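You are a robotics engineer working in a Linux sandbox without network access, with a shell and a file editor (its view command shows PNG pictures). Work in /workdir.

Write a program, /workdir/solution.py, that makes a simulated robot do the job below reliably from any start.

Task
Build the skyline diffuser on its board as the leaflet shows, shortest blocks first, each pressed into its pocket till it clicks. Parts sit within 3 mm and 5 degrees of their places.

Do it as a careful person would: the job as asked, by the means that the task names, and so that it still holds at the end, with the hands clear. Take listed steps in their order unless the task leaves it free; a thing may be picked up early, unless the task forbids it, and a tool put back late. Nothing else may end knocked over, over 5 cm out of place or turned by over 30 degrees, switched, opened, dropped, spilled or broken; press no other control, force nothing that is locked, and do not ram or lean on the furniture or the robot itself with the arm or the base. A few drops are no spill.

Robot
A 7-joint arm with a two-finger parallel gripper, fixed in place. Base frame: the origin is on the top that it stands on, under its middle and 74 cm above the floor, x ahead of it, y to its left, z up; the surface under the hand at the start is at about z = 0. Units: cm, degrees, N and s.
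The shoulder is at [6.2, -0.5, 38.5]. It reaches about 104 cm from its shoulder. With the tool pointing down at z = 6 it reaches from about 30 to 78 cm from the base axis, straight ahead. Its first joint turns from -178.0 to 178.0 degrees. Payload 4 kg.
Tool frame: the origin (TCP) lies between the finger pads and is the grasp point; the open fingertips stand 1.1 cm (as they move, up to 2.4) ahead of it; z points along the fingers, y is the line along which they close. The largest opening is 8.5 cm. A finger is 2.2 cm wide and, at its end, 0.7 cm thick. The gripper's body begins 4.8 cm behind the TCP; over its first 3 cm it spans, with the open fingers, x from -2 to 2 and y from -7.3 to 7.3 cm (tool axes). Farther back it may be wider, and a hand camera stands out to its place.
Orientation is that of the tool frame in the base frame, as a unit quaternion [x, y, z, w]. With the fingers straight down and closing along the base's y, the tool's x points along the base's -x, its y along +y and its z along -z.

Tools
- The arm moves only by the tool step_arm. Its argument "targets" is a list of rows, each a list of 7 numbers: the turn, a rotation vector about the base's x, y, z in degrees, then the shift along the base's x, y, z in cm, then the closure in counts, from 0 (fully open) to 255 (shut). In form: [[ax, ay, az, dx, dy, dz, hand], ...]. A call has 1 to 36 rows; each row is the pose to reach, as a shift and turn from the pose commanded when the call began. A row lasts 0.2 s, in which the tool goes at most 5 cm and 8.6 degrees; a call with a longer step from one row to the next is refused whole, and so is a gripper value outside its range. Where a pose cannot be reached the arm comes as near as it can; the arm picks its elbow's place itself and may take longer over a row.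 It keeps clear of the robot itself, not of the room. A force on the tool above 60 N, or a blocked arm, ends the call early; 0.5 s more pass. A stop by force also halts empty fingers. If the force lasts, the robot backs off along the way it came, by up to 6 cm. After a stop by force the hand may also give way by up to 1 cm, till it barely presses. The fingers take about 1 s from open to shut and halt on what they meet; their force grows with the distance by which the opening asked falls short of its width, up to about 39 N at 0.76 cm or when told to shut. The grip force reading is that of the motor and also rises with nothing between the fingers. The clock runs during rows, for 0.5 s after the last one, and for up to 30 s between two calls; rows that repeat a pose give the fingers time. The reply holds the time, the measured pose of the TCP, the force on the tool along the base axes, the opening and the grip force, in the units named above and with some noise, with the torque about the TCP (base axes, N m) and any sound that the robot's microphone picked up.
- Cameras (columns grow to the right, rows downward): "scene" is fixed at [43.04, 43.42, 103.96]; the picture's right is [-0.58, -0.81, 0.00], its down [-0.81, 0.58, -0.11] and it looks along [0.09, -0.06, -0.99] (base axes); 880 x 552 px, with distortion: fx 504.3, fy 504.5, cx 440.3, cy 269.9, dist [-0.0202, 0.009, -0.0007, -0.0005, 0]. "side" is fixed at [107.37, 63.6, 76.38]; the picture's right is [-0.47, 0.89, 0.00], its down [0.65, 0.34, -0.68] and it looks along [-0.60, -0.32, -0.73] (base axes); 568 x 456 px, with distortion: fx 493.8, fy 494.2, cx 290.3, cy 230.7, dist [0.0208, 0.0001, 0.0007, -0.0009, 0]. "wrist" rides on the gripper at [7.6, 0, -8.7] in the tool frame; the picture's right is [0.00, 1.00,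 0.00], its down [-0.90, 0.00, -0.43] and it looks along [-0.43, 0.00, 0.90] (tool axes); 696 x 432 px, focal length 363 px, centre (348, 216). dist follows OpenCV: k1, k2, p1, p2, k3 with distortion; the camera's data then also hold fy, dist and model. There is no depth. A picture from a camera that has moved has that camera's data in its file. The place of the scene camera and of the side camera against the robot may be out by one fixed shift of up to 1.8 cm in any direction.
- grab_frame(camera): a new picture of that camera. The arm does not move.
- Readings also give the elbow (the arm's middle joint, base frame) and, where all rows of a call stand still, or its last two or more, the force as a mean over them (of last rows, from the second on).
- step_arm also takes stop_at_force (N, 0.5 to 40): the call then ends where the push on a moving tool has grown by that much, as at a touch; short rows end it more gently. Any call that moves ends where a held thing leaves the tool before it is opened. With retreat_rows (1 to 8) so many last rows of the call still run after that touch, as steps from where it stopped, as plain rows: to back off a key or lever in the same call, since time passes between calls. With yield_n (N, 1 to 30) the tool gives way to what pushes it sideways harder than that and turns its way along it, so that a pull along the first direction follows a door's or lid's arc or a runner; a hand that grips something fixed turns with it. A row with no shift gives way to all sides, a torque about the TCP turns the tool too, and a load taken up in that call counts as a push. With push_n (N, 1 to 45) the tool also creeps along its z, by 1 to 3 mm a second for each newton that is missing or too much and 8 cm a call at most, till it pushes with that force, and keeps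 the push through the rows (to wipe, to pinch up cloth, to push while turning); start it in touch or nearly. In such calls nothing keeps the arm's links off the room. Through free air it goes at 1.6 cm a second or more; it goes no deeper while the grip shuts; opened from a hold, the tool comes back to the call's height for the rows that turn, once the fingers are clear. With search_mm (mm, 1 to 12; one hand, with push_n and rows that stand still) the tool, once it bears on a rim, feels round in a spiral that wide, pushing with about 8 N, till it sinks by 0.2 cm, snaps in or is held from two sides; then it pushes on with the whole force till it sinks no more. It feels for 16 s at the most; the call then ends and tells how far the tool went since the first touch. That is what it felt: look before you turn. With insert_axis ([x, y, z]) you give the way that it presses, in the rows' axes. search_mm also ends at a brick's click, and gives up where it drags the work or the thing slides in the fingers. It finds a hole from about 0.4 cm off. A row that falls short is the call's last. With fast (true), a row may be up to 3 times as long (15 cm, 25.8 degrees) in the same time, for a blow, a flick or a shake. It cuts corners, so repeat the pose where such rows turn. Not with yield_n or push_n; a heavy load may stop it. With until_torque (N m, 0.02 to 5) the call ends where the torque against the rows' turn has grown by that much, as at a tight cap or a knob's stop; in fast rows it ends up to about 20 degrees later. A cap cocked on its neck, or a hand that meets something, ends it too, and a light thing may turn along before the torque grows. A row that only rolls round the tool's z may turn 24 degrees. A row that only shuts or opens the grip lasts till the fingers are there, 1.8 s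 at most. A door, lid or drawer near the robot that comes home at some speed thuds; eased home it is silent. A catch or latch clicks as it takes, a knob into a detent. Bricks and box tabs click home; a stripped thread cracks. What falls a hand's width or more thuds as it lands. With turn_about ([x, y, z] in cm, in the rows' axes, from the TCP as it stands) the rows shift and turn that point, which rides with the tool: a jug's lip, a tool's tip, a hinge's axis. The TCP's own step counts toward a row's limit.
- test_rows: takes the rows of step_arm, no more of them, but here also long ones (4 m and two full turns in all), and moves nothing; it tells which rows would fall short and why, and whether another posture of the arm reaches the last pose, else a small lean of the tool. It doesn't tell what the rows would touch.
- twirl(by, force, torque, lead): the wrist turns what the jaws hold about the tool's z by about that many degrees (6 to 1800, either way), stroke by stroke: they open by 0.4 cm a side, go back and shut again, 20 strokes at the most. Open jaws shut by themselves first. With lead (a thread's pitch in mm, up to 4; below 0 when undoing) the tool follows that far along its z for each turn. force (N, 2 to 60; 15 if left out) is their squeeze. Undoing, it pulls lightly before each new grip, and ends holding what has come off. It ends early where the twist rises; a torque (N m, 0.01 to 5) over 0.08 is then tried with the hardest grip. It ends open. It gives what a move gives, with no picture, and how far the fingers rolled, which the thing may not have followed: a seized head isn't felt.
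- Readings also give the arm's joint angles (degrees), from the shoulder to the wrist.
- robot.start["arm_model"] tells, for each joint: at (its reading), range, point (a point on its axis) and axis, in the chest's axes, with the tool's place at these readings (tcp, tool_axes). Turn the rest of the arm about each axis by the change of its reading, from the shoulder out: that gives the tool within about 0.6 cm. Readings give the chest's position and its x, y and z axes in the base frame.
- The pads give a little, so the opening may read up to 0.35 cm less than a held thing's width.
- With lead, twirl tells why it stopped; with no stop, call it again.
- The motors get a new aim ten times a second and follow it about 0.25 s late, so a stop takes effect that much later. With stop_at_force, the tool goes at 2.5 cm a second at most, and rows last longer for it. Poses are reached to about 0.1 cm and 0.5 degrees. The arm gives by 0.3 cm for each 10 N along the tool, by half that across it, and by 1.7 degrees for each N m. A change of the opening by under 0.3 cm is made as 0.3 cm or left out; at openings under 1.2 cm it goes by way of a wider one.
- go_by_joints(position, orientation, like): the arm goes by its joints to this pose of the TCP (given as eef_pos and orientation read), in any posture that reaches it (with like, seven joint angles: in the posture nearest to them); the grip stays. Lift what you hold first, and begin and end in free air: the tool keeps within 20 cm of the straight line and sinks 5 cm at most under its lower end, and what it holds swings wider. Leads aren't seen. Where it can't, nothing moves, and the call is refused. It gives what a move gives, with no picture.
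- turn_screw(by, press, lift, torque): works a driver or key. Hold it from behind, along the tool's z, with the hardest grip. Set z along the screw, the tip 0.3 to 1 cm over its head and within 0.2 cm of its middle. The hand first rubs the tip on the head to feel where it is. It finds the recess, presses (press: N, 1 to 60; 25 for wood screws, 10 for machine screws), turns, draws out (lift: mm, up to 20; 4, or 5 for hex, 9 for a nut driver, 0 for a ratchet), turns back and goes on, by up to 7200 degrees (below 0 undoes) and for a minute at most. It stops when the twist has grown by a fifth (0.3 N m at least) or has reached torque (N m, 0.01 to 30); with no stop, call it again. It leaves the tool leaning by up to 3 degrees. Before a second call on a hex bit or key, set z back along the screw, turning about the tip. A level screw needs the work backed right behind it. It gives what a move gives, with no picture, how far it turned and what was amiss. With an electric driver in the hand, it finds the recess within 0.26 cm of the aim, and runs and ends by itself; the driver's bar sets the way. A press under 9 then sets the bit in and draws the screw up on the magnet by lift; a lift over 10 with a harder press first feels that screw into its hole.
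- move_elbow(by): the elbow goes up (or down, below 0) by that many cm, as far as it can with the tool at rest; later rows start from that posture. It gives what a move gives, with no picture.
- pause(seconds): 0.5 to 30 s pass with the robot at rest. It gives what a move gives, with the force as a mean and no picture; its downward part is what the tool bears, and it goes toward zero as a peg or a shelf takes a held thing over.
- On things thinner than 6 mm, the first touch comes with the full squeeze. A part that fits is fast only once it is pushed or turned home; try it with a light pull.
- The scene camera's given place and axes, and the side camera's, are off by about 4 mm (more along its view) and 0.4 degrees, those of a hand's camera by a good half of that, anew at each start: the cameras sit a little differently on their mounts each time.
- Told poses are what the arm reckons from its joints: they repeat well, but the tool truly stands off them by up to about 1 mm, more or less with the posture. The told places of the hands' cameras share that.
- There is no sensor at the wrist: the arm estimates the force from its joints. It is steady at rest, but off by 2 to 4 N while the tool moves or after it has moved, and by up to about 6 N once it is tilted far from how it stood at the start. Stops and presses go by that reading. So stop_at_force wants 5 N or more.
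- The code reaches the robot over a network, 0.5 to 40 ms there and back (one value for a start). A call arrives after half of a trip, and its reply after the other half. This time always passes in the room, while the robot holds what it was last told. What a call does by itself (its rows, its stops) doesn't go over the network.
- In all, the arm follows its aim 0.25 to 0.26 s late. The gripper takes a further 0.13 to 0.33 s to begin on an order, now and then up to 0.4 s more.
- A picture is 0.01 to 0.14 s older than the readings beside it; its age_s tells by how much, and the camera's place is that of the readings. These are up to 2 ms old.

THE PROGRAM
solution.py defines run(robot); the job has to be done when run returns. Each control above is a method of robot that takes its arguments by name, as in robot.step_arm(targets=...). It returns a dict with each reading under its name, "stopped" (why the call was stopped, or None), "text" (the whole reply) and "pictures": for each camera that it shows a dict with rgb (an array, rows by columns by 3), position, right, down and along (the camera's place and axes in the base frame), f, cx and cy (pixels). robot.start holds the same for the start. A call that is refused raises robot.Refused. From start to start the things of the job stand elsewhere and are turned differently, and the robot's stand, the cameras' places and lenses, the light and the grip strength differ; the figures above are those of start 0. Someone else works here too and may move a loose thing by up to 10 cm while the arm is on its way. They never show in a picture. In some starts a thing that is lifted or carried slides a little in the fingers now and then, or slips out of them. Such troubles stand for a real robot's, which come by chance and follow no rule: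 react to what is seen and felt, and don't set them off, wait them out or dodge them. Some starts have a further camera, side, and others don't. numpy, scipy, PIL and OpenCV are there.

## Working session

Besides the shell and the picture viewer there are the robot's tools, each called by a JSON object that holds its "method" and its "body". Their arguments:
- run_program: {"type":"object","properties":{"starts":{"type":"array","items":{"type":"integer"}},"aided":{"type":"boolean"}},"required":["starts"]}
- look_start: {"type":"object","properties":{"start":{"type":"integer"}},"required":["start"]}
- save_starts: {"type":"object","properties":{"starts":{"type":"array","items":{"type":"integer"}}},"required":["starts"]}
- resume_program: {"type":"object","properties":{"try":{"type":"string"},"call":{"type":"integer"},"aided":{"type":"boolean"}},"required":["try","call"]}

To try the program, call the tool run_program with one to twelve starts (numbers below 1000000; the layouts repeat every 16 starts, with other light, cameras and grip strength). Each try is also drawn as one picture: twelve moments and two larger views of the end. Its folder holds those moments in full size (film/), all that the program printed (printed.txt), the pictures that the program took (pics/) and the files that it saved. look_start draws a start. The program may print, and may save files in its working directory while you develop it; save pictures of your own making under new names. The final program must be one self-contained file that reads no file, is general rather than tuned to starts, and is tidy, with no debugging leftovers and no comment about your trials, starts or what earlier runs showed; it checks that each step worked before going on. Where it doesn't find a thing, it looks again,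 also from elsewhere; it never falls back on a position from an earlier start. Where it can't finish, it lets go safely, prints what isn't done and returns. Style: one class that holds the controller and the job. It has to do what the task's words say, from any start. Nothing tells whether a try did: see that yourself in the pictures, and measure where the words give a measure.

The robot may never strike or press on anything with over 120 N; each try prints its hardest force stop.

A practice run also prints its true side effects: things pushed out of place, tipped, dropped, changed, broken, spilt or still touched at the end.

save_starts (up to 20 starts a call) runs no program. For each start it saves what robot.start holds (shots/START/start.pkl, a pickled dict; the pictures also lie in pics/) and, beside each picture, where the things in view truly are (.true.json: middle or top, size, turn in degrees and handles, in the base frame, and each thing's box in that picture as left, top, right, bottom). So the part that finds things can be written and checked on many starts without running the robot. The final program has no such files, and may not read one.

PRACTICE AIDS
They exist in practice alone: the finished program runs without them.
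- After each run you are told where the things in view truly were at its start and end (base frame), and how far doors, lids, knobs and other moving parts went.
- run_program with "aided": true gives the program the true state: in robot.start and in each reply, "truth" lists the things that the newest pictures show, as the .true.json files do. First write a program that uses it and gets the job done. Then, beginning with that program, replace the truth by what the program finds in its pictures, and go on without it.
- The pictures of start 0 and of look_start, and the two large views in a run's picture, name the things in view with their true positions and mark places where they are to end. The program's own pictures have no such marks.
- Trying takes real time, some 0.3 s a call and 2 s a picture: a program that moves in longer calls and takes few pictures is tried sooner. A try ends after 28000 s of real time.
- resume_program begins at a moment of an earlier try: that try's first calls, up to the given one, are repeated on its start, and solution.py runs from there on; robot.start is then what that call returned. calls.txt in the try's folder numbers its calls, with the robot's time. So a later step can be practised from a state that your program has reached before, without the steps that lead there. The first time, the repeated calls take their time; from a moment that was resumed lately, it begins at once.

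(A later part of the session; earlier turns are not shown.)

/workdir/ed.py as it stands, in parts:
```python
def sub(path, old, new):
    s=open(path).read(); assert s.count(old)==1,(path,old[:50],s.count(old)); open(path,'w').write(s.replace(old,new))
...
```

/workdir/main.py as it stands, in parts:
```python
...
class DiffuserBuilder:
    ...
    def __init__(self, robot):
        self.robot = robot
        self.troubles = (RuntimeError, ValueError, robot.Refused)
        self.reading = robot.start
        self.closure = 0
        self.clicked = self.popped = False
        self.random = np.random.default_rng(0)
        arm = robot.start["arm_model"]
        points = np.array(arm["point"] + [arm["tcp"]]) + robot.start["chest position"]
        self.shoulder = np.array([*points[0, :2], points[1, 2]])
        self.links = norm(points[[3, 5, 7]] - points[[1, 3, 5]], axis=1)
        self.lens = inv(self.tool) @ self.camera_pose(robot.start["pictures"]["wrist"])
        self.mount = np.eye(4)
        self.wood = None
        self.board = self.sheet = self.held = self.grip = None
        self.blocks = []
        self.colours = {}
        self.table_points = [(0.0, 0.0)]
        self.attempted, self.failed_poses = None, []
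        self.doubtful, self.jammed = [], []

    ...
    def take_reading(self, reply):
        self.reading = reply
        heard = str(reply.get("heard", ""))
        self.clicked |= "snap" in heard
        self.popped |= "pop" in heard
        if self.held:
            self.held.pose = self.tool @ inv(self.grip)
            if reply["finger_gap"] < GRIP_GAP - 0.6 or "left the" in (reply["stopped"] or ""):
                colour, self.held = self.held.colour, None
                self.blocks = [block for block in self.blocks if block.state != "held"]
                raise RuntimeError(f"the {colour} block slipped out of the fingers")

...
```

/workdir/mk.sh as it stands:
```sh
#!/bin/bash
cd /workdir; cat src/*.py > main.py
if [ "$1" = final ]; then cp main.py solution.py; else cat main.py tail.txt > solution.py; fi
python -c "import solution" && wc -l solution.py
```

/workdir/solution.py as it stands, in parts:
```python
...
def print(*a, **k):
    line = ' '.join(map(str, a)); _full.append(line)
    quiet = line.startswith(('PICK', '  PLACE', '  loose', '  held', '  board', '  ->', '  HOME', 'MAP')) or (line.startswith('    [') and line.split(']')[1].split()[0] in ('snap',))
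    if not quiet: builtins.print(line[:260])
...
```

```bash
cd /workdir; cat src/6_*.py; cat tail.txt
```

```text
    # ---------------------------------------------------------------- taking a block

    def shows(self, block, view):
        """False if a block's paint is missing from where it ought to show in the picture."""
        faces = [face for face in self.block_patches(block.colour, block.pose)
                 if face.weights[0] > 0 and (self.eye(view)[:3, 3] - face.points[0]) @ face.normals[0] > 3]
        points = np.concatenate([face.points for face in faces] + [np.zeros((0, 3))])
        points = points[self.in_sight(view, points, self.solids(block))]
        if len(points) < 20:
            return True
        pixels = self.project(view, carry(inv(self.eye(view)), points))
        return sample(self.paints(view)[block.colour], pixels[None]).mean() > 0.55

    def check_loose(self, block, views):
        """Refits the block to be taken, and makes sure that neither it nor a neighbour has been moved."""
        fit = self.fit_block(block, views, block.slack)
        near = [other for other in self.in_state("loose") if norm(other.pose[:2, 3] - block.pose[:2, 3]) < 20]
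        if fit.support < 0.6 or fit.seen < 20 or not all(self.shows(other, views[-1]) for other in near):
            self.doubtful = views[-1:]
            raise RuntimeError(f"the {block.colour} block or a neighbour is not where it was")
        block.pose = fit.pose

    def clear_of(self, block, tool):
        """The tool's pose drawn up along its pads till the fingertips are above the block."""
        up = np.array([0, 0, 1]) - tool[2, 1] * tool[:3, 1]
        top = max(corners(part)[:, 2].max() for part in self.block_boxes(block.colour, block.pose))
        tips = min(corners((tool @ pose, half))[:, 2].min() for pose, half in self.finger_boxes(WIDE_GAP))
        return shift(*up / up[2] * (top + 1.5 - tips)) @ tool

    def take(self, block, grip):
        self.attempted = block.pose @ grip
        gap = self.opening_for(block.pose @ grip, block)
        self.set_gap_in_air(gap)
        self.travel(block.pose @ grip)
        views = [self.look()]
        self.check_loose(block, views)
        self.reach(self.clear_of(block, block.pose @ grip))
        self.check_loose(block, views + [self.look()])
        self.settle(self.clear_of(block, block.pose @ grip))
        self.reach(block.pose @ grip)
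        self.settle(block.pose @ grip)
        self.set_gap(0)
        if abs(self.reading["finger_gap"] - GRIP_GAP) > 0.35:
            self.set_gap(max(gap, self.reading["finger_gap"] + 0.6))
            raise RuntimeError(f"the fingers did not get hold of the {block.colour} block")
        miss = np.r_[difference(np.eye(4), inv(block.pose @ grip) @ self.tool)]
        self.held, self.grip, block.state = block, grip @ twist(miss * ALONG_PADS), "held"
        self.rise(3)

    def draw_along(self, touch, way):
        """Sets the shut fingertips down on a block and draws it along under them."""
        self.reach(shift(0, 0, 1.5) @ touch)
        self.move(shift(0, 0, -0.6) @ touch, guard=7)
        self.move(shift(0, 0, -8 * GIVE_UP) @ self.tool)
        self.move(shift(*way[:2], -4 * GIVE_UP) @ self.tool, guard=20)

    def drag(self, block):
        self.attempted, way = self.choose_drag(block)
        self.set_gap_in_air(0)
        self.travel(self.attempted)
        self.draw_along(self.attempted, way)
        self.rise(6)

    # ---------------------------------------------------------------- placing a block

    def check_held(self, view):
        """Measures how the block sits in the fingers, as it may have slid or turned about the pads."""
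        block, pads = self.held, self.tool @ shift(0, 0, 1)
        expected = block.pose

        def refit(pose, slack, reaches=(0.8, 0.4, 0.2)):
            block.pose = pose
            return self.fit_block(block, [view], slack, reaches, pads)

        steady = refit(expected, ACROSS_PADS)
        fits = [refit(steady.pose, IN_HAND, (0.3, 0.2, 0.15)), refit(expected, IN_HAND)]
        if max(fit.support for fit in fits) < 0.8:
            changes = grid(np.arange(-2, 2.1, 0.5), [0], np.arange(-2, 4.1, 0.5), [0], np.arange(-45, 46, 5), [0])
            poses = pads @ twist(changes) @ inv(pads) @ expected
            scores = self.evidence([view], [{block.colour: self.votes(view, block.colour)}],
                                   self.block_patches(block.colour), poses)[0]
            fits += [refit(pose, IN_HAND) for pose in poses[np.argsort(-scores)[:60:4]]]
        fit = max(fits, key=lambda trial: trial.contrast)
        turned = norm(difference(steady.pose, fit.pose)[1])
        if steady.contrast > 0.95 * fit.contrast or (turned < 2 and steady.support > fit.support - 0.1):
            fit = steady
        if fit.support > 0.5:
            sight = carry(fit.pose, [(0, 0, HEIGHT[block.colour] / 2)])[0] - self.eye(view)[:3, 3]
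            self.grip = inv(shift(*-EASED * sight) @ fit.pose) @ self.tool
        block.pose = self.tool @ inv(self.grip)

    def check_board(self, view):
        fit = self.fit_board([view])
        if fit.support < 0.55:
            raise RuntimeError("the board is not where it was")
        self.set_board(fit.pose)

    def choose_place(self, may_seat=True):
        """Where the held block goes next: its pose and its pocket, or None for a place on the table."""
        block, best = self.held, (np.inf, None, None)
        if may_seat and block.colour == self.colour_in_turn():
            costs = self.rate_seats(block, self.grip[None])[..., 0]
            cell, quarter = np.unravel_index(np.argmin(costs), costs.shape)
            best = costs.min(), QUARTERS[quarter], self.free_cells(block.colour)[cell]
        if best[0] > REGRIP + 2:
            poses, costs = self.rate_put_downs(block, self.grip[None])
            if np.min(costs, initial=np.inf) < best[0]:
                spot, quarter, _ = np.unravel_index(np.argmin(costs), costs.shape)
                best = costs.min(), poses[spot] @ QUARTERS[quarter], None
        if not np.isfinite(best[0]):
            raise RuntimeError(f"there is no place to put the {block.colour} block down")
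        return best[1:]

    def place(self):
        pose, cell = self.choose_place()
        goal = (self.seat(cell) @ pose if cell else pose) @ self.grip
        self.attempted = goal
        self.travel(goal)
        view = self.look()
        self.check_held(view)
        if cell:
            self.check_board(view)
        if not np.isfinite(self.rate(((self.seat(cell) @ pose if cell else pose) @ self.grip)[None], self.held)[0]):
            self.failed_poses.append(goal)
            if sum(np.allclose(goal, failed, atol=1) for failed in self.failed_poses) < 3:
                return
        if cell:
            self.insert(cell, pose)
        else:
            self.put_down(pose, view)

    def let_go(self, state):
        block, self.held = self.held, None
        block.state = state
        self.set_gap(self.opening_for(self.tool, block))
        self.move(self.clear_of(block, self.tool))

    def put_down(self, pose, view):
        if not all(self.shows(other, view) for other in self.in_state("loose")):
            self.survey()
        self.reach(shift(0, 0, 1.5) @ pose @ self.grip)
        self.move(shift(0, 0, -0.4) @ pose @ self.grip, guard=6)
        block = self.held
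        if block.pose[2, 3] > pose[2, 3] + 0.7:
            raise RuntimeError(f"the {block.colour} block met something above the table")
        self.let_go("loose")
        block.pose, block.slack, block.moves = pose, ON_TABLE, block.moves + 1
        if any(map(self.missing, HEIGHT)):
            self.survey()

    def insert(self, cell, quarter):
        """Lines the held block up over its pocket, lowers it between its neighbours and presses till it clicks."""
        block = self.held
        above = shift(0, 0, max([HEIGHT[other.colour] for other in self.neighbours(cell)], default=FOOT) + 0.8)
        self.reach(above @ self.seat(cell) @ quarter @ self.grip)
        view = self.look()
        self.check_held(view)
        self.check_board(view)
        self.settle(above @ self.seat(cell) @ quarter @ self.grip)
        self.clicked = False
        self.feel_in(cell)
        self.let_go("set")
        block.cell, block.pose, block.was_home = cell, self.seat(cell), False
        upright = turn("z", np.degrees(np.arctan2(-self.tool[0, 1], self.tool[1, 1]))) @ DOWN
        touch = self.touching(self.top_of(block), upright)
        if self.tool[2, 2] < -0.9 and self.rate(touch[None], block, gap=0)[0] < 5:
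            self.press_home(block, touch)

    def feel_in(self, cell):
        """Lowers the held block till its foot is past the pocket's lip. Where it catches, it is lifted a little
        and tried beside that spot, first away from a neighbour whose top is at the height of its shoulder."""
        aims = 0.13 * grid(range(-2, 3), range(-2, 3), [0])
        costs = norm(aims, axis=1) + 0.3 * np.abs(aims @ (inv(self.board.pose) @ self.tool)[:3, 1])
        away = np.zeros(3)
        for _ in range(7):
            pick = np.argmin(costs - 0.7 * aims @ away)
            costs[pick] = np.inf
            self.move(shift(*(self.seat(cell) @ shift(*aims[pick]) - self.held.pose)[:2, 3], 0) @ self.tool)
            height = self.sink()
            if 0.4 < height < FOOT + 0.3:
                self.press(16)
                height = self.sink()
            if height < POCKET_LIP - POCKET_FLOOR:
                return
            offs = [np.r_[np.subtract(POCKETS[cell], POCKETS[other.cell]), 0] for other in self.neighbours(cell)
                    if abs(HEIGHT[other.colour] - FOOT - height) < 0.5]
            away = sum((off * (4 / norm(off)) ** 4 / 4 for off in offs), np.zeros(3))
            self.rise(0.6)
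        raise RuntimeError(f"the {self.held.colour} block did not go into its pocket")

    def sink(self):
        """Lowers the held block till it bears on something. Returns its height over the pockets' floors."""
        self.move(shift(0, 0, POCKET_FLOOR - 0.2 - self.held.pose[2, 3]) @ self.tool, guard=7)
        return self.held.pose[2, 3] - POCKET_FLOOR

    def press_home(self, block, touch):
        """With the shut fingertips, rights the block under the hand if it leans, and presses it till it clicks."""
        self.set_gap_in_air(0)
        if norm(block.lean) > 0.3:
            self.draw_along(shift(*block.lean, 0.3) @ touch, -block.lean)
            self.rise(2)
        block.lean = np.zeros(2)
        for force in (34, 34, 34) if block.was_home else (30, 30, 36, 42):
            standing_out = self.feel_top(touch)
            if not -0.3 < standing_out < FOOT - 0.1:
                break
            self.press(force if standing_out < 0.4 else 0.6 * force)
            still_home = block.was_home and standing_out < 0.2
            standing_out = self.tool[2, 3] - touch[2, 3]
            if self.clicked or still_home:
                standing_out = self.feel_top(touch) if standing_out > 0.3 else standing_out
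                break
        self.rise(2)
        if not -0.3 < standing_out < (0.3 if self.clicked else 0.2):
            block.state = "loose"
            self.jammed.append(block.cell)
            raise RuntimeError(f"the {block.colour} block does not sit in its pocket")
        block.state, block.was_home = "seated", True

    def feel_top(self, touch):
        """Sets the fingertips down on a block. Returns how much higher they rest than at that pose."""
        self.reach(shift(0, 0, 1.6) @ touch)
        self.move(shift(0, 0, -0.4) @ touch, guard=7)
        return self.tool[2, 3] - touch[2, 3]

    def go_and_press(self, block):
        """Goes to a block that stands in its pocket but has not clicked, and presses it."""
        touches, costs = self.rate_touches(block)
        if not np.isfinite(costs.min()):
            raise RuntimeError(f"the hand can't get at the {block.colour} block in its pocket")
        self.attempted = touches[np.argmin(costs)]
        self.set_gap_in_air(FULL_GAP)
        self.travel(self.attempted)
        view = self.look()
        self.check_board(view)
        if norm(block.lean) < 0.3 and not self.shows(block, view):
            block.state = "loose"
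            raise RuntimeError(f"the {block.colour} block does not stand in its pocket")
        self.clicked = False
        self.press_home(block, self.touching(self.top_of(block), self.attempted))

    # ---------------------------------------------------------------- the job

    def colour_in_turn(self):
        """The shortest kind that still has a free pocket."""
        return next((colour for colour in HEIGHT if self.free_cells(colour)), None)

    def advance(self):
        """Takes the next step of the job. If a block was heard to pop out, all within reach are pressed again."""
        if self.held:
            return self.place()
        for block in self.in_state("seated") if self.popped else ():
            if self.rate_touches(block)[1].min() < 15:
                block.state = "set"
        self.popped = False
        if self.in_state("set"):
            return self.go_and_press(min(self.in_state("set"), key=lambda block: HEIGHT[block.colour]))
        if self.colour_in_turn():
            self.fetch()

    def fetch(self):
        """Takes a block of the kind in turn, or clears the way to one."""
        blocks = [block for block in self.in_state("loose") if block.colour == self.colour_in_turn()]
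        if not blocks:
            raise RuntimeError(f"no {self.colour_in_turn()} block is to be seen")
        choice = self.choose_pick(blocks)
        choice = choice or self.choose_pick([other for block in blocks for other in self.blocks_in_way(block)])
        if choice:
            return self.take(*choice)
        self.drag(blocks[self.random.integers(len(blocks))])
        self.survey()

    def recover(self):
        """Backs off from a step that went wrong and looks at everything again. A search needs an empty hand."""
        if self.attempted is not None:
            self.failed_poses.append(self.attempted)
        self.attempted = None
        self.rise(6)
        self.survey()
        if any(map(self.missing, HEIGHT)):
            self.lay_down()

    def work(self):
        """Looks round, then goes on till all blocks are home, or till many steps in a row have brought none home."""
        self.prepare()
        unsure, steps, most = False, 0, 0
        while (self.popped or len(self.in_state("seated")) < len(POCKETS)) and steps < PATIENCE:
            try:
                if unsure:
                    self.recover()
                unsure = False
                self.advance()
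            except self.troubles as reason:
                print(f"Looking again: {reason}.")
                unsure, steps = True, steps + 2
            seated = len(self.in_state("seated"))
            steps, most = (0, seated) if seated > most else (steps + 1, most)

    def lay_down(self):
        """Lays what the hand still holds on a free spot of the table."""
        if self.held:
            pose = self.choose_place(may_seat=False)[0]
            self.travel(pose @ self.grip)
            self.put_down(pose, self.look())

    def withdraw(self):
        """Lifts the hand clear. A block that found no free spot is first set on whatever is under it."""
        if self.held:
            self.move(shift(0, 0, -self.tool[2, 3]) @ self.tool, guard=6)
            self.let_go("loose")
        self.rise(15)

    def build(self):
        for stage in (self.work, self.lay_down, self.withdraw):
            try:
                stage()
            except self.troubles as reason:
                print(f"Stopped: {reason}.")
        home = [block.cell for block in self.in_state("seated")]
        left = [f"row {row + 1}, column {col + 1}" for row, col in POCKETS if (row, col) not in home]
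        print(f"Not done: no block has clicked home in {'; '.join(left)}." if left else "The diffuser is built.")


def run(robot):
    DiffuserBuilder(robot).build()


# ================================================================ development tail (not part of the final program)
import pickle, time, traceback, builtins, sys
_full = []
def print(*a, **k):
    line = ' '.join(map(str, a)); _full.append(line)
    quiet = line.startswith(('PICK', '  PLACE', '  loose', '  held', '  board', '  ->', '  HOME', 'MAP')) or (line.startswith('    [') and line.split(']')[1].split()[0] in ('snap',))
    if not quiet: builtins.print(line[:260])
np.set_printoptions(suppress=True, precision=2, linewidth=200)
class _Rec:
    def __init__(s, robot):
        s.r = robot; s.start = robot.start; s.Refused = robot.Refused; s.log = []; s.truth = robot.start.get('truth')
    def __getattr__(s, name):
        f = getattr(s.r, name)
        def call(**kw):
            try: r = f(**kw)
            except s.Refused as e:
                s.log.append((name, kw, str(e))); print('REFUSED', name, e); raise
            d = dict(r)
            if name == 'grab_frame':
                s.truth = r.get('truth'); d['pictures'] = {c: {k: v for k, v in p.items() if k != 'rgb'} for c, p in r['pictures'].items()}
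            s.log.append((name, kw, d))
            st = r.get('stopped') or ''
            if 'as much as was asked' in st: st = 'touch'
            if st == 'touch' and not r.get('heard'): return r
            if name != 'grab_frame' and (st or r.get('heard') or norm(r['contact_force']) > 19 or 'search_mm' in kw): print(f"    [{len(s.log)}] {'SEARCH ' * ('search_mm' in kw)}{st} {r.get('heard') or ''} F={r['contact_force']} {r.get('the tool went since the first touch') or ''} z={r['eef_pos'][2]}")
            return r
        return call
def _err(b, k):
    if not b.robot.truth: return ''
    c = carry(k.pose, [(0, 0, HEIGHT[k.colour] / 2)])[0]
    T = [t for t in b.robot.truth if k.colour in t['name']]
    if not T: return 'none'
    t = min(T, key=lambda t: norm(c - t['centre']))
    return f"err {c - t['centre']} tilt {np.degrees(np.arccos(min(1, k.pose[2, 2]))):.1f}/{t['tilt']}"
def _wrap(name, after):
    f = getattr(DiffuserBuilder, name)
    def g(s, *a, **kw):
        t = time.process_time(); r = f(s, *a, **kw); after(s, r, time.process_time() - t, *a, **kw); return r
    setattr(DiffuserBuilder, name, g)
_last = {}
def _tilt(T): return round(np.degrees(np.arccos(np.clip(-T[2, 2], -1, 1))))
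_wrap('fit_block', lambda s, r, t, *a, **k: _last.update(block=r))
_wrap('fit_board', lambda s, r, t, *a, **k: _last.update(board=r))
_wrap('find_board', lambda s, r, t: print('BOARD', s.board.pose[:2, 3], np.r_[difference(np.eye(4), s.mount)], round(_last['board'].support, 2), len(r), 't', s.reading['t']))
_wrap('read_leaflet', lambda s, r, t, v: print('MAP', ''.join(s.colours.get((i, j), '-')[0] for i in range(4) for j in range(4)), s.sheet.pose[:2, 3], len(v)))
_wrap('take_stock', lambda s, r, t, v: print('STOCK', len(s.blocks), 'views', len(v), f'cpu {t:.0f}', [(k.colour[0], k.pose[:3, 3].round(1).tolist(), float(round(k.pose[2, 2], 1))) for k in s.in_state('loose') if k.pose[2, 2] < .9 or k.slack is ANY_WAY], 't', s.reading['t']))
_wrap('choose_pick', lambda s, r, t, b: print('PICK', r and (r[0].colour, r[0].pose[:2, 3], 'tilt', _tilt(r[0].pose @ r[1]), 'lean', _tilt(r[1])), f'cpu {t:.1f} [{len(s.robot.log)}] t', s.reading['t']))
_wrap('choose_place', lambda s, r, t, **k: print('  PLACE', r[1] or (r[0][:3, 3], r[0][2, 2]), f'cpu {t:.1f}'))
_wrap('check_loose', lambda s, r, t, k, v: print(f"  loose {_last['block'].support:.2f}/{_last['block'].seen}", _err(s, k)))
_ch = DiffuserBuilder.check_held
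def _check_held(s, view):
    g = s.grip; _ch(s, view); d = np.r_[difference(shift(0, 0, -1) @ inv(g) @ g @ shift(0, 0, 1), shift(0, 0, -1) @ inv(s.grip) @ g @ shift(0, 0, 1))]
    print(f"  held {_last['block'].support:.2f}/{_last['block'].seen} moved {d[[0,1,2,4]]}", _err(s, s.held))
DiffuserBuilder.check_held = _check_held
_cb = DiffuserBuilder.check_board
def _check_board(s, view):
    p = s.board.pose
    try: _cb(s, view)
    finally: print(f"  board {_last['board'].support:.2f}/{_last['board'].seen} moved {np.r_[difference(p, s.board.pose)][[0, 1, 5]]}")
DiffuserBuilder.check_board = _check_board
_lg = DiffuserBuilder.let_go
def _let_go(s, state):
    k = s.held
    if state == 'set': print('  ->', state, 'z', round(k.pose[2, 3], 2))
    _lg(s, state)
DiffuserBuilder.let_go = _let_go
_wrap('press_home', lambda s, r, t, k, T: print('  HOME' if s.clicked else '  NO CLICK', k.cell))
_wrap('choose_drag', lambda s, r, t, k: print('DRAG', k.colour, k.pose[:3, 3], _tilt(r[0]), r[1], len(s.robot.log)))
_wrap('inspect', lambda s, r, t, c, v, p: print('INSPECT', c, p, s.missing(c), len(s.robot.log)))
def run(robot):
    rec = _Rec(robot); b = DiffuserBuilder(rec)
    try: b.build()
    except Exception: traceback.print_exc(file=__import__('sys').stdout)
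    pass
    print('END t', b.reading['t'], 'calls', len(rec.log), 'seated', len(b.in_state('seated')))
    open('full.txt', 'w').write('\n'.join(_full))
    pickle.dump((dict(robot.start), rec.log), open('log.pkl', 'wb'))
```

```bash
cd /workdir; cat ed.py; grep -rh "pop" runs/*/full.txt 2>/dev/null | head -20; grep -l "pop" runs/*/calls.txt 2>/dev/null | head -20; ls runs | tail -5; cat mock.py | head -80
```

```text
def sub(path, old, new):
    s=open(path).read(); assert s.count(old)==1,(path,old[:50],s.count(old)); open(path,'w').write(s.replace(old,new))
def between(path, a, b, new):
    s=open(path).read(); i=s.index(a); j=s.index(b,i) if b else len(s); open(path,'w').write(s[:i]+new+s[j:])
H,R,S,V,P,J=['/workdir/src/'+f for f in '1_head.py 2_robot.py 3_see.py 4_survey.py 5_plan.py 6_job.py'.split()]
024_start81018
024_start81019
025_start81012
026_start81009
027_start81009
from dev import *
M=load()
from scipy.spatial.transform import Rotation as Rot
from numpy.linalg import norm, inv
SH=pickle.load(open('sheets.pkl','rb')); SH[10]=(SH[10][0],SH[10][0]@M.shift(0,22,0))
ST={}
class Ref(Exception): pass
class Mock(M.DiffuserBuilder):
    def setq(s,q):
        T=s.forward(q[None])[0]; s.reading=dict(s.reading,**{'eef_pos':T[:3,3],'orientation':Rot.from_matrix(T[:3,:3]).as_quat(),'joint angles':q,'stopped':None})
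        if s.held: s.held.pose=s.tool@inv(s.grip)
    def move(s,goal,guard=None):
        if guard in (6,7): goal=M.shift(0,0,.3)@goal
        o,r=M.difference(s.tool,goal); T=s.tool
        for f in np.linspace(0,1,6)[1:]:
            P=M.shift(*(T[:3,3]+f*o)); P[:3,:3]=Rot.from_rotvec(r*f,degrees=True).as_matrix()@T[:3,:3]
            q,fit=s.inverse(P[None],s.joints); s.setq(q[0]); a=s.agility(q)[0]
            if a<0.035 or (np.abs(q[0])>[175,126,175,145,175,117,175]).any(): s.notes.add(f'!q{q[0].round()}a{a:.3f}')
        return True
    def follow(s,postures):
        s.pieces+=len(postures); s.top=max(s.top,s.forward(postures)[:,2,3].max())
        if len(postures)>1: s.out+=f'~{len(postures)}'
        s.setq(postures[-1])
    def set_gap(s,g): s.reading=dict(s.reading,finger_gap=3.7 if g==0 else g)
    def look(s,*a): return M.Record(hand=[])
    def check_loose(s,*a): pass
    def check_held(s,*a): pass
    def check_board(s,*a): pass
    def shows(s,*a): return True
    def press(s,f): s.clicked=True
    def prepare(s): pass
    def survey(s):
        n=len(s.overview([(21, -3), (-21, -3), (0, -3)]))
        if n<3: s.notes.add(f'views{n}')
    def choose_drag(s,k):
        t,w=super().choose_drag(k); s.out+=f' DRAG{k.colour[0]}{tl(t)}:{norm(w):.0f}'; k.pose=M.shift(*w)@k.pose; return t,w
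    def lift(s,by):
        p=s.tool[:2,3]; super().lift(by)
        if s.held and norm(s.tool[:2,3]-p)>.5: s.out+="/"
    def take(s,k,g): s.out+=f' {k.colour[0]}{tl(k.pose@g)}'; super().take(k,g)
    def insert(s,c,q): s.out+=f'>{tl(s.grip)}'; super().insert(c,q)
    def put_down(s,p,v): s.out+=f">T{chr(117) if p[2,2]>.5 else chr(108)}{tl(p@s.grip)}@{s.inland(p[:3,3]):.0f}"; super().put_down(p,v)
def make(s,seed=0,extra=0):
    if s not in ST: ST[s]=start(s)
    st=ST[s]; rng=np.random.default_rng(seed*100+s)
    b=Mock(types.SimpleNamespace(start=st,Refused=Ref)); b.out=''; b.notes=set(); b.pieces=0; b.top=0
    b.board=M.Record(pose=SH[s][0]); b.sheet=M.Record(pose=SH[s][1])
    b.colours={(i,j):{'R':'red','Y':'yellow','K':'black','T':'teal'}[c] for i,r in enumerate('RYKT TK-R KYRY YRTK'.split()) for j,c in enumerate(r) if c!='-'}
    TT=truth0(s)[1:]
    for t in sorted(TT,key=lambda t:t['tilt']):
        col,P=true_poses(M,t); others=b.room_boxes()+b.loose_boxes()+[b.board_box()]
        cl=M.clearance(np.array(P),M.DiffuserBuilder.block_boxes(col,np.eye(4)),others)
        P=[p for p,c in zip(P,cl) if c>min(0,cl.max()-.01)]
        b.blocks.append(M.Record(colour=col,pose=P[rng.integers(len(P))],state='loose',cell=None,slack=M.ON_TABLE,moves=0,was_home=False))
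    b.table_points+=[k.pose[:2,3] for k in b.blocks]
    for k in rng.permutation(15)[:extra]:
        k=b.blocks[k]
        for _ in range(200):
            g=b.resting_poses(k.colour)[rng.choice(3,p=[.15,.15,.7])]; f=rng.uniform(0,.8)
            xy=(1-f)*k.pose[:2,3]+f*b.board.pose[:2,3]+rng.normal(size=2)*3
            p=M.shift(*xy,0)@M.turn('z',rng.uniform(0,360))@g[0]
            if M.clearance(p[None],b.block_boxes(k.colour,np.eye(4)),b.room_boxes()+b.loose_boxes(k)+[b.board_box()])[0]>0: k.pose=p; break
    b.setq(np.array([b.bearing(b.board.pose[:3,3]),16,0,100,0,43,0.]))
    return b
if __name__=='__main__':
    import io,contextlib
    extra=int(sys.argv[1]); 
    for seed in eval(sys.argv[2]):
      for s in (eval(sys.argv[3]) if len(sys.argv)>3 else range(16)):
        b=make(s,seed,extra); t=time.time(); f=io.StringIO()
        with contextlib.redirect_stdout(f): b.work(); b.withdraw()
        msgs=f.getvalue().splitlines()
        print(s,seed,len(b.in_state('seated')),f'{time.time()-t:.0f}s',b.out.replace('0>0','')[:330],list(b.notes)[:3] or '',(len(msgs),set(msgs)) if msgs else '',flush=True)
```

```bash
cd /workdir; grep -rl "pop" runs/*/* 2>/dev/null | grep -v solution.py | head; ls runs/027_start81009; grep -n -i "pop" runs/02[4-7]*/printed.txt runs/02[4-7]*/calls.txt | head; cat runs/027_start81009/printed.txt | tail -20
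```

```text
runs/004_start0/log.pkl
runs/005_start0/log.pkl
runs/007_start0/film/03_33s.png
runs/007_start0/film/07_72s.png
runs/007_start0/film.png
runs/007_start0/printed.txt
runs/009_start0/film/08_938s.png
runs/009_start0/pics/288_wrist.png
runs/009_start13/pics/177_wrist.png
runs/009_start13/pics/132_wrist.png
calls.txt
film
film.png
full.txt
log.pkl
pics
printed.txt
solution.py
STOCK 15 views 3 cpu 3 [] t 1419.2
    [19]   F=[-6.3, 5.9, 33.5]  z=9.26
  NO CLICK (0, 1)
    [31]   F=[-4.7, 4.2, 29.7]  z=9.29
  NO CLICK (3, 0)
    [43]   F=[-3.7, 4.6, 42.1]  z=11.71
  NO CLICK (0, 3)
    [54]   F=[-5.9, 4.6, 33.8]  z=11.71
  NO CLICK (1, 0)
    [65]   F=[-5.3, 3.5, 37.6]  z=11.68
  NO CLICK (3, 2)
    [77]   F=[-2.4, 4.0, 30.2]  z=14.2
  NO CLICK (0, 0)
    [114]   F=[-5.5, 5.2, 34.5]  z=14.2
  NO CLICK (3, 1)
The diffuser is built.
END t 1787.4 calls 251 seated 15
```

```bash
cd /workdir; grep -h "pop" runs/*/printed.txt | head; grep -h "pop" runs/*/full.txt | head; head -5 runs/024_start81009/calls.txt; cat runs/024_start81009/printed.txt; grep -c . runs/024_start81009/calls.txt
```

```text
open 107.4 [52.09, 25.57, 6.23] [-7.6, -2.0, 4.0] 4.72 None {'heard': 'pop', 'stops so far': '1, the hardest at 81 N'}
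    [444]  pop F=[-4.3, 5.8, 32.8]  z=14.49
1 2.4 s step_arm
2 3.7 s go_by_joints
3 11.4 s go_by_joints
4 12.4 s step_arm
5 12.4 s grab_frame
Looking again: the hand stopped short of its goal: None.
Looking again: the hand stopped short of its goal: None.
Looking again: the hand stopped short of its goal: stopped in row 3: the held thing left the tool; the commanded pose is now the measured one.
Looking again: the hand stopped short of its goal: None.
Looking again: the hand stopped short of its goal: stopped in row 3: the held thing left the tool; the commanded pose is now the measured one.
Looking again: the hand stopped short of its goal: None.
Looking again: the red block does not sit in its pocket.
Not done: no block has clicked home in row 1, column 3; row 2, column 2; row 2, column 4; row 3, column 1; row 3, column 3; row 4, column 4.
783
```

```bash
cd /workdir; cp -r src src_v7; python - <<'E'
from ed import *
sub(H,"""        self.clicked = self.popped = False
""","""        self.clicked = self.popped = False
        self.undone_clicks = 0
""")
sub(R,"""        self.popped |= "pop" in heard
""","""        self.popped |= "pop" in heard
        self.undone_clicks += "pop" in heard
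""")
sub(J,"""        block.state, block.was_home = "seated", True
""","""        self.undone_clicks -= block.was_home and self.clicked
        block.state, block.was_home = "seated", True
""")
sub(J,"""        print(f"Not done: no block has clicked home in {'; '.join(left)}." if left else "The diffuser is built.")
""","""        if left:
            print(f"Not done: no block has clicked home in {'; '.join(left)}.")
        elif self.undone_clicks > 0:
            print("Not certain: a block was heard to pop out of its catch, but not to click in again.")
        else:
            print("The diffuser is built.")
""")
E
sed -i "s/moves=0,was_home=False/moves=0,was_home=False,lean=np.zeros(2)/" mock.py; ./mk.sh; timeout 550 python mock.py 0 '[0]' '[0,3,7,10,14]'
```

```text
1697 solution.py
0 0 15 26s  y0/>0 y0/>0 y0/>0 y38/>Tu38@10 y t t0/>Tl0@10 t30/~2>Tu60@10 t0~2>0 t8/>Tl8@7 t30/~2>Tu60@10 t0~2>0 r0/>0 r0/>0 r r23/>22 b0/>0 b b15/>15 b8>7  
3 0 15 9s  y y0/>0 y23/>23 t0>Tu0@21 y t t t8/>8 r r8/>8 r15>15 r23/>23 b b8>8 b0/>0 b  
7 0 15 35s  y8/>8 y y8>8 y68~4~6>Tu68@1 y0~4/>0 t t8>Tl7@3 t60~4~6>Tu30@16 t b0>Tu0@11 t30~6>Tu60@15 t0~4>0 r0/>0 r8/>8 r r23~4>Tu68@15 r0~4>0 b8/>8 b0/>0 b b23~6>Tu68@17 b0~6>0  
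10 0 15 8s  y y0/>0 y15/>15 y0/>0 t t0/>0 t8>8 r0/>0 r r b8/>Tu7@9 r15/>15 b b0/>0 b b8>8  
14 0 15 11s  y8>8 y0/>0 y y23/>22 t t8>8 t60>Tu30@21 t r0/>0 r r15/>15 r38/~2>Tu38@13 r8>7 b b0/>0 b b15/>15  Traceback (most recent call last):
  File "<stdin>", line 2, in <module>
  File "/workdir/ed.py", line 2, in sub
    s=open(path).read(); assert s.count(old)==1,(path,old[:50],s.count(old)); open(path,'w').write(s.replace(old,new))
                                ^^^^^^^^^^^^^^^
AssertionError: ('/workdir/src/1_head.py', '        self.clicked = self.popped = False\n', 0)
```

```bash
cd /workdir; python - <<'E'
from ed import *
sub(R,"""        self.clicked = self.popped = False
""","""        self.clicked = self.popped = False
        self.undone_clicks = 0
""")
sub(R,"""        self.popped |= "pop" in heard
""","""        self.popped |= "pop" in heard
        self.undone_clicks += "pop" in heard
""")
sub(J,"""        block.state, block.was_home = "seated", True
""","""        self.undone_clicks -= block.was_home and self.clicked
        block.state, block.was_home = "seated", True
""")
sub(J,"""        print(f"Not done: no block has clicked home in {'; '.join(left)}." if left else "The diffuser is built.")
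""","""        if left:
            print(f"Not done: no block has clicked home in {'; '.join(left)}.")
        elif self.undone_clicks > 0:
            print("Not certain: a block was heard to pop out of its catch, but not to click in again.")
        else:
            print("The diffuser is built.")
""")
E
./mk.sh; grep -n "undone" solution.py; timeout 200 python mock.py 0 '[0]' '[3]'
```

```text
1705 solution.py
189:        self.undone_clicks = 0
294:        self.undone_clicks += "pop" in heard
1513:        self.undone_clicks -= block.was_home and self.clicked
1619:        elif self.undone_clicks > 0:
3 0 15 10s  y y0/>0 y23/>23 t0>Tu0@21 y t t t8/>8 r r8/>8 r15>15 r23/>23 b b8>8 b0/>0 b  
```

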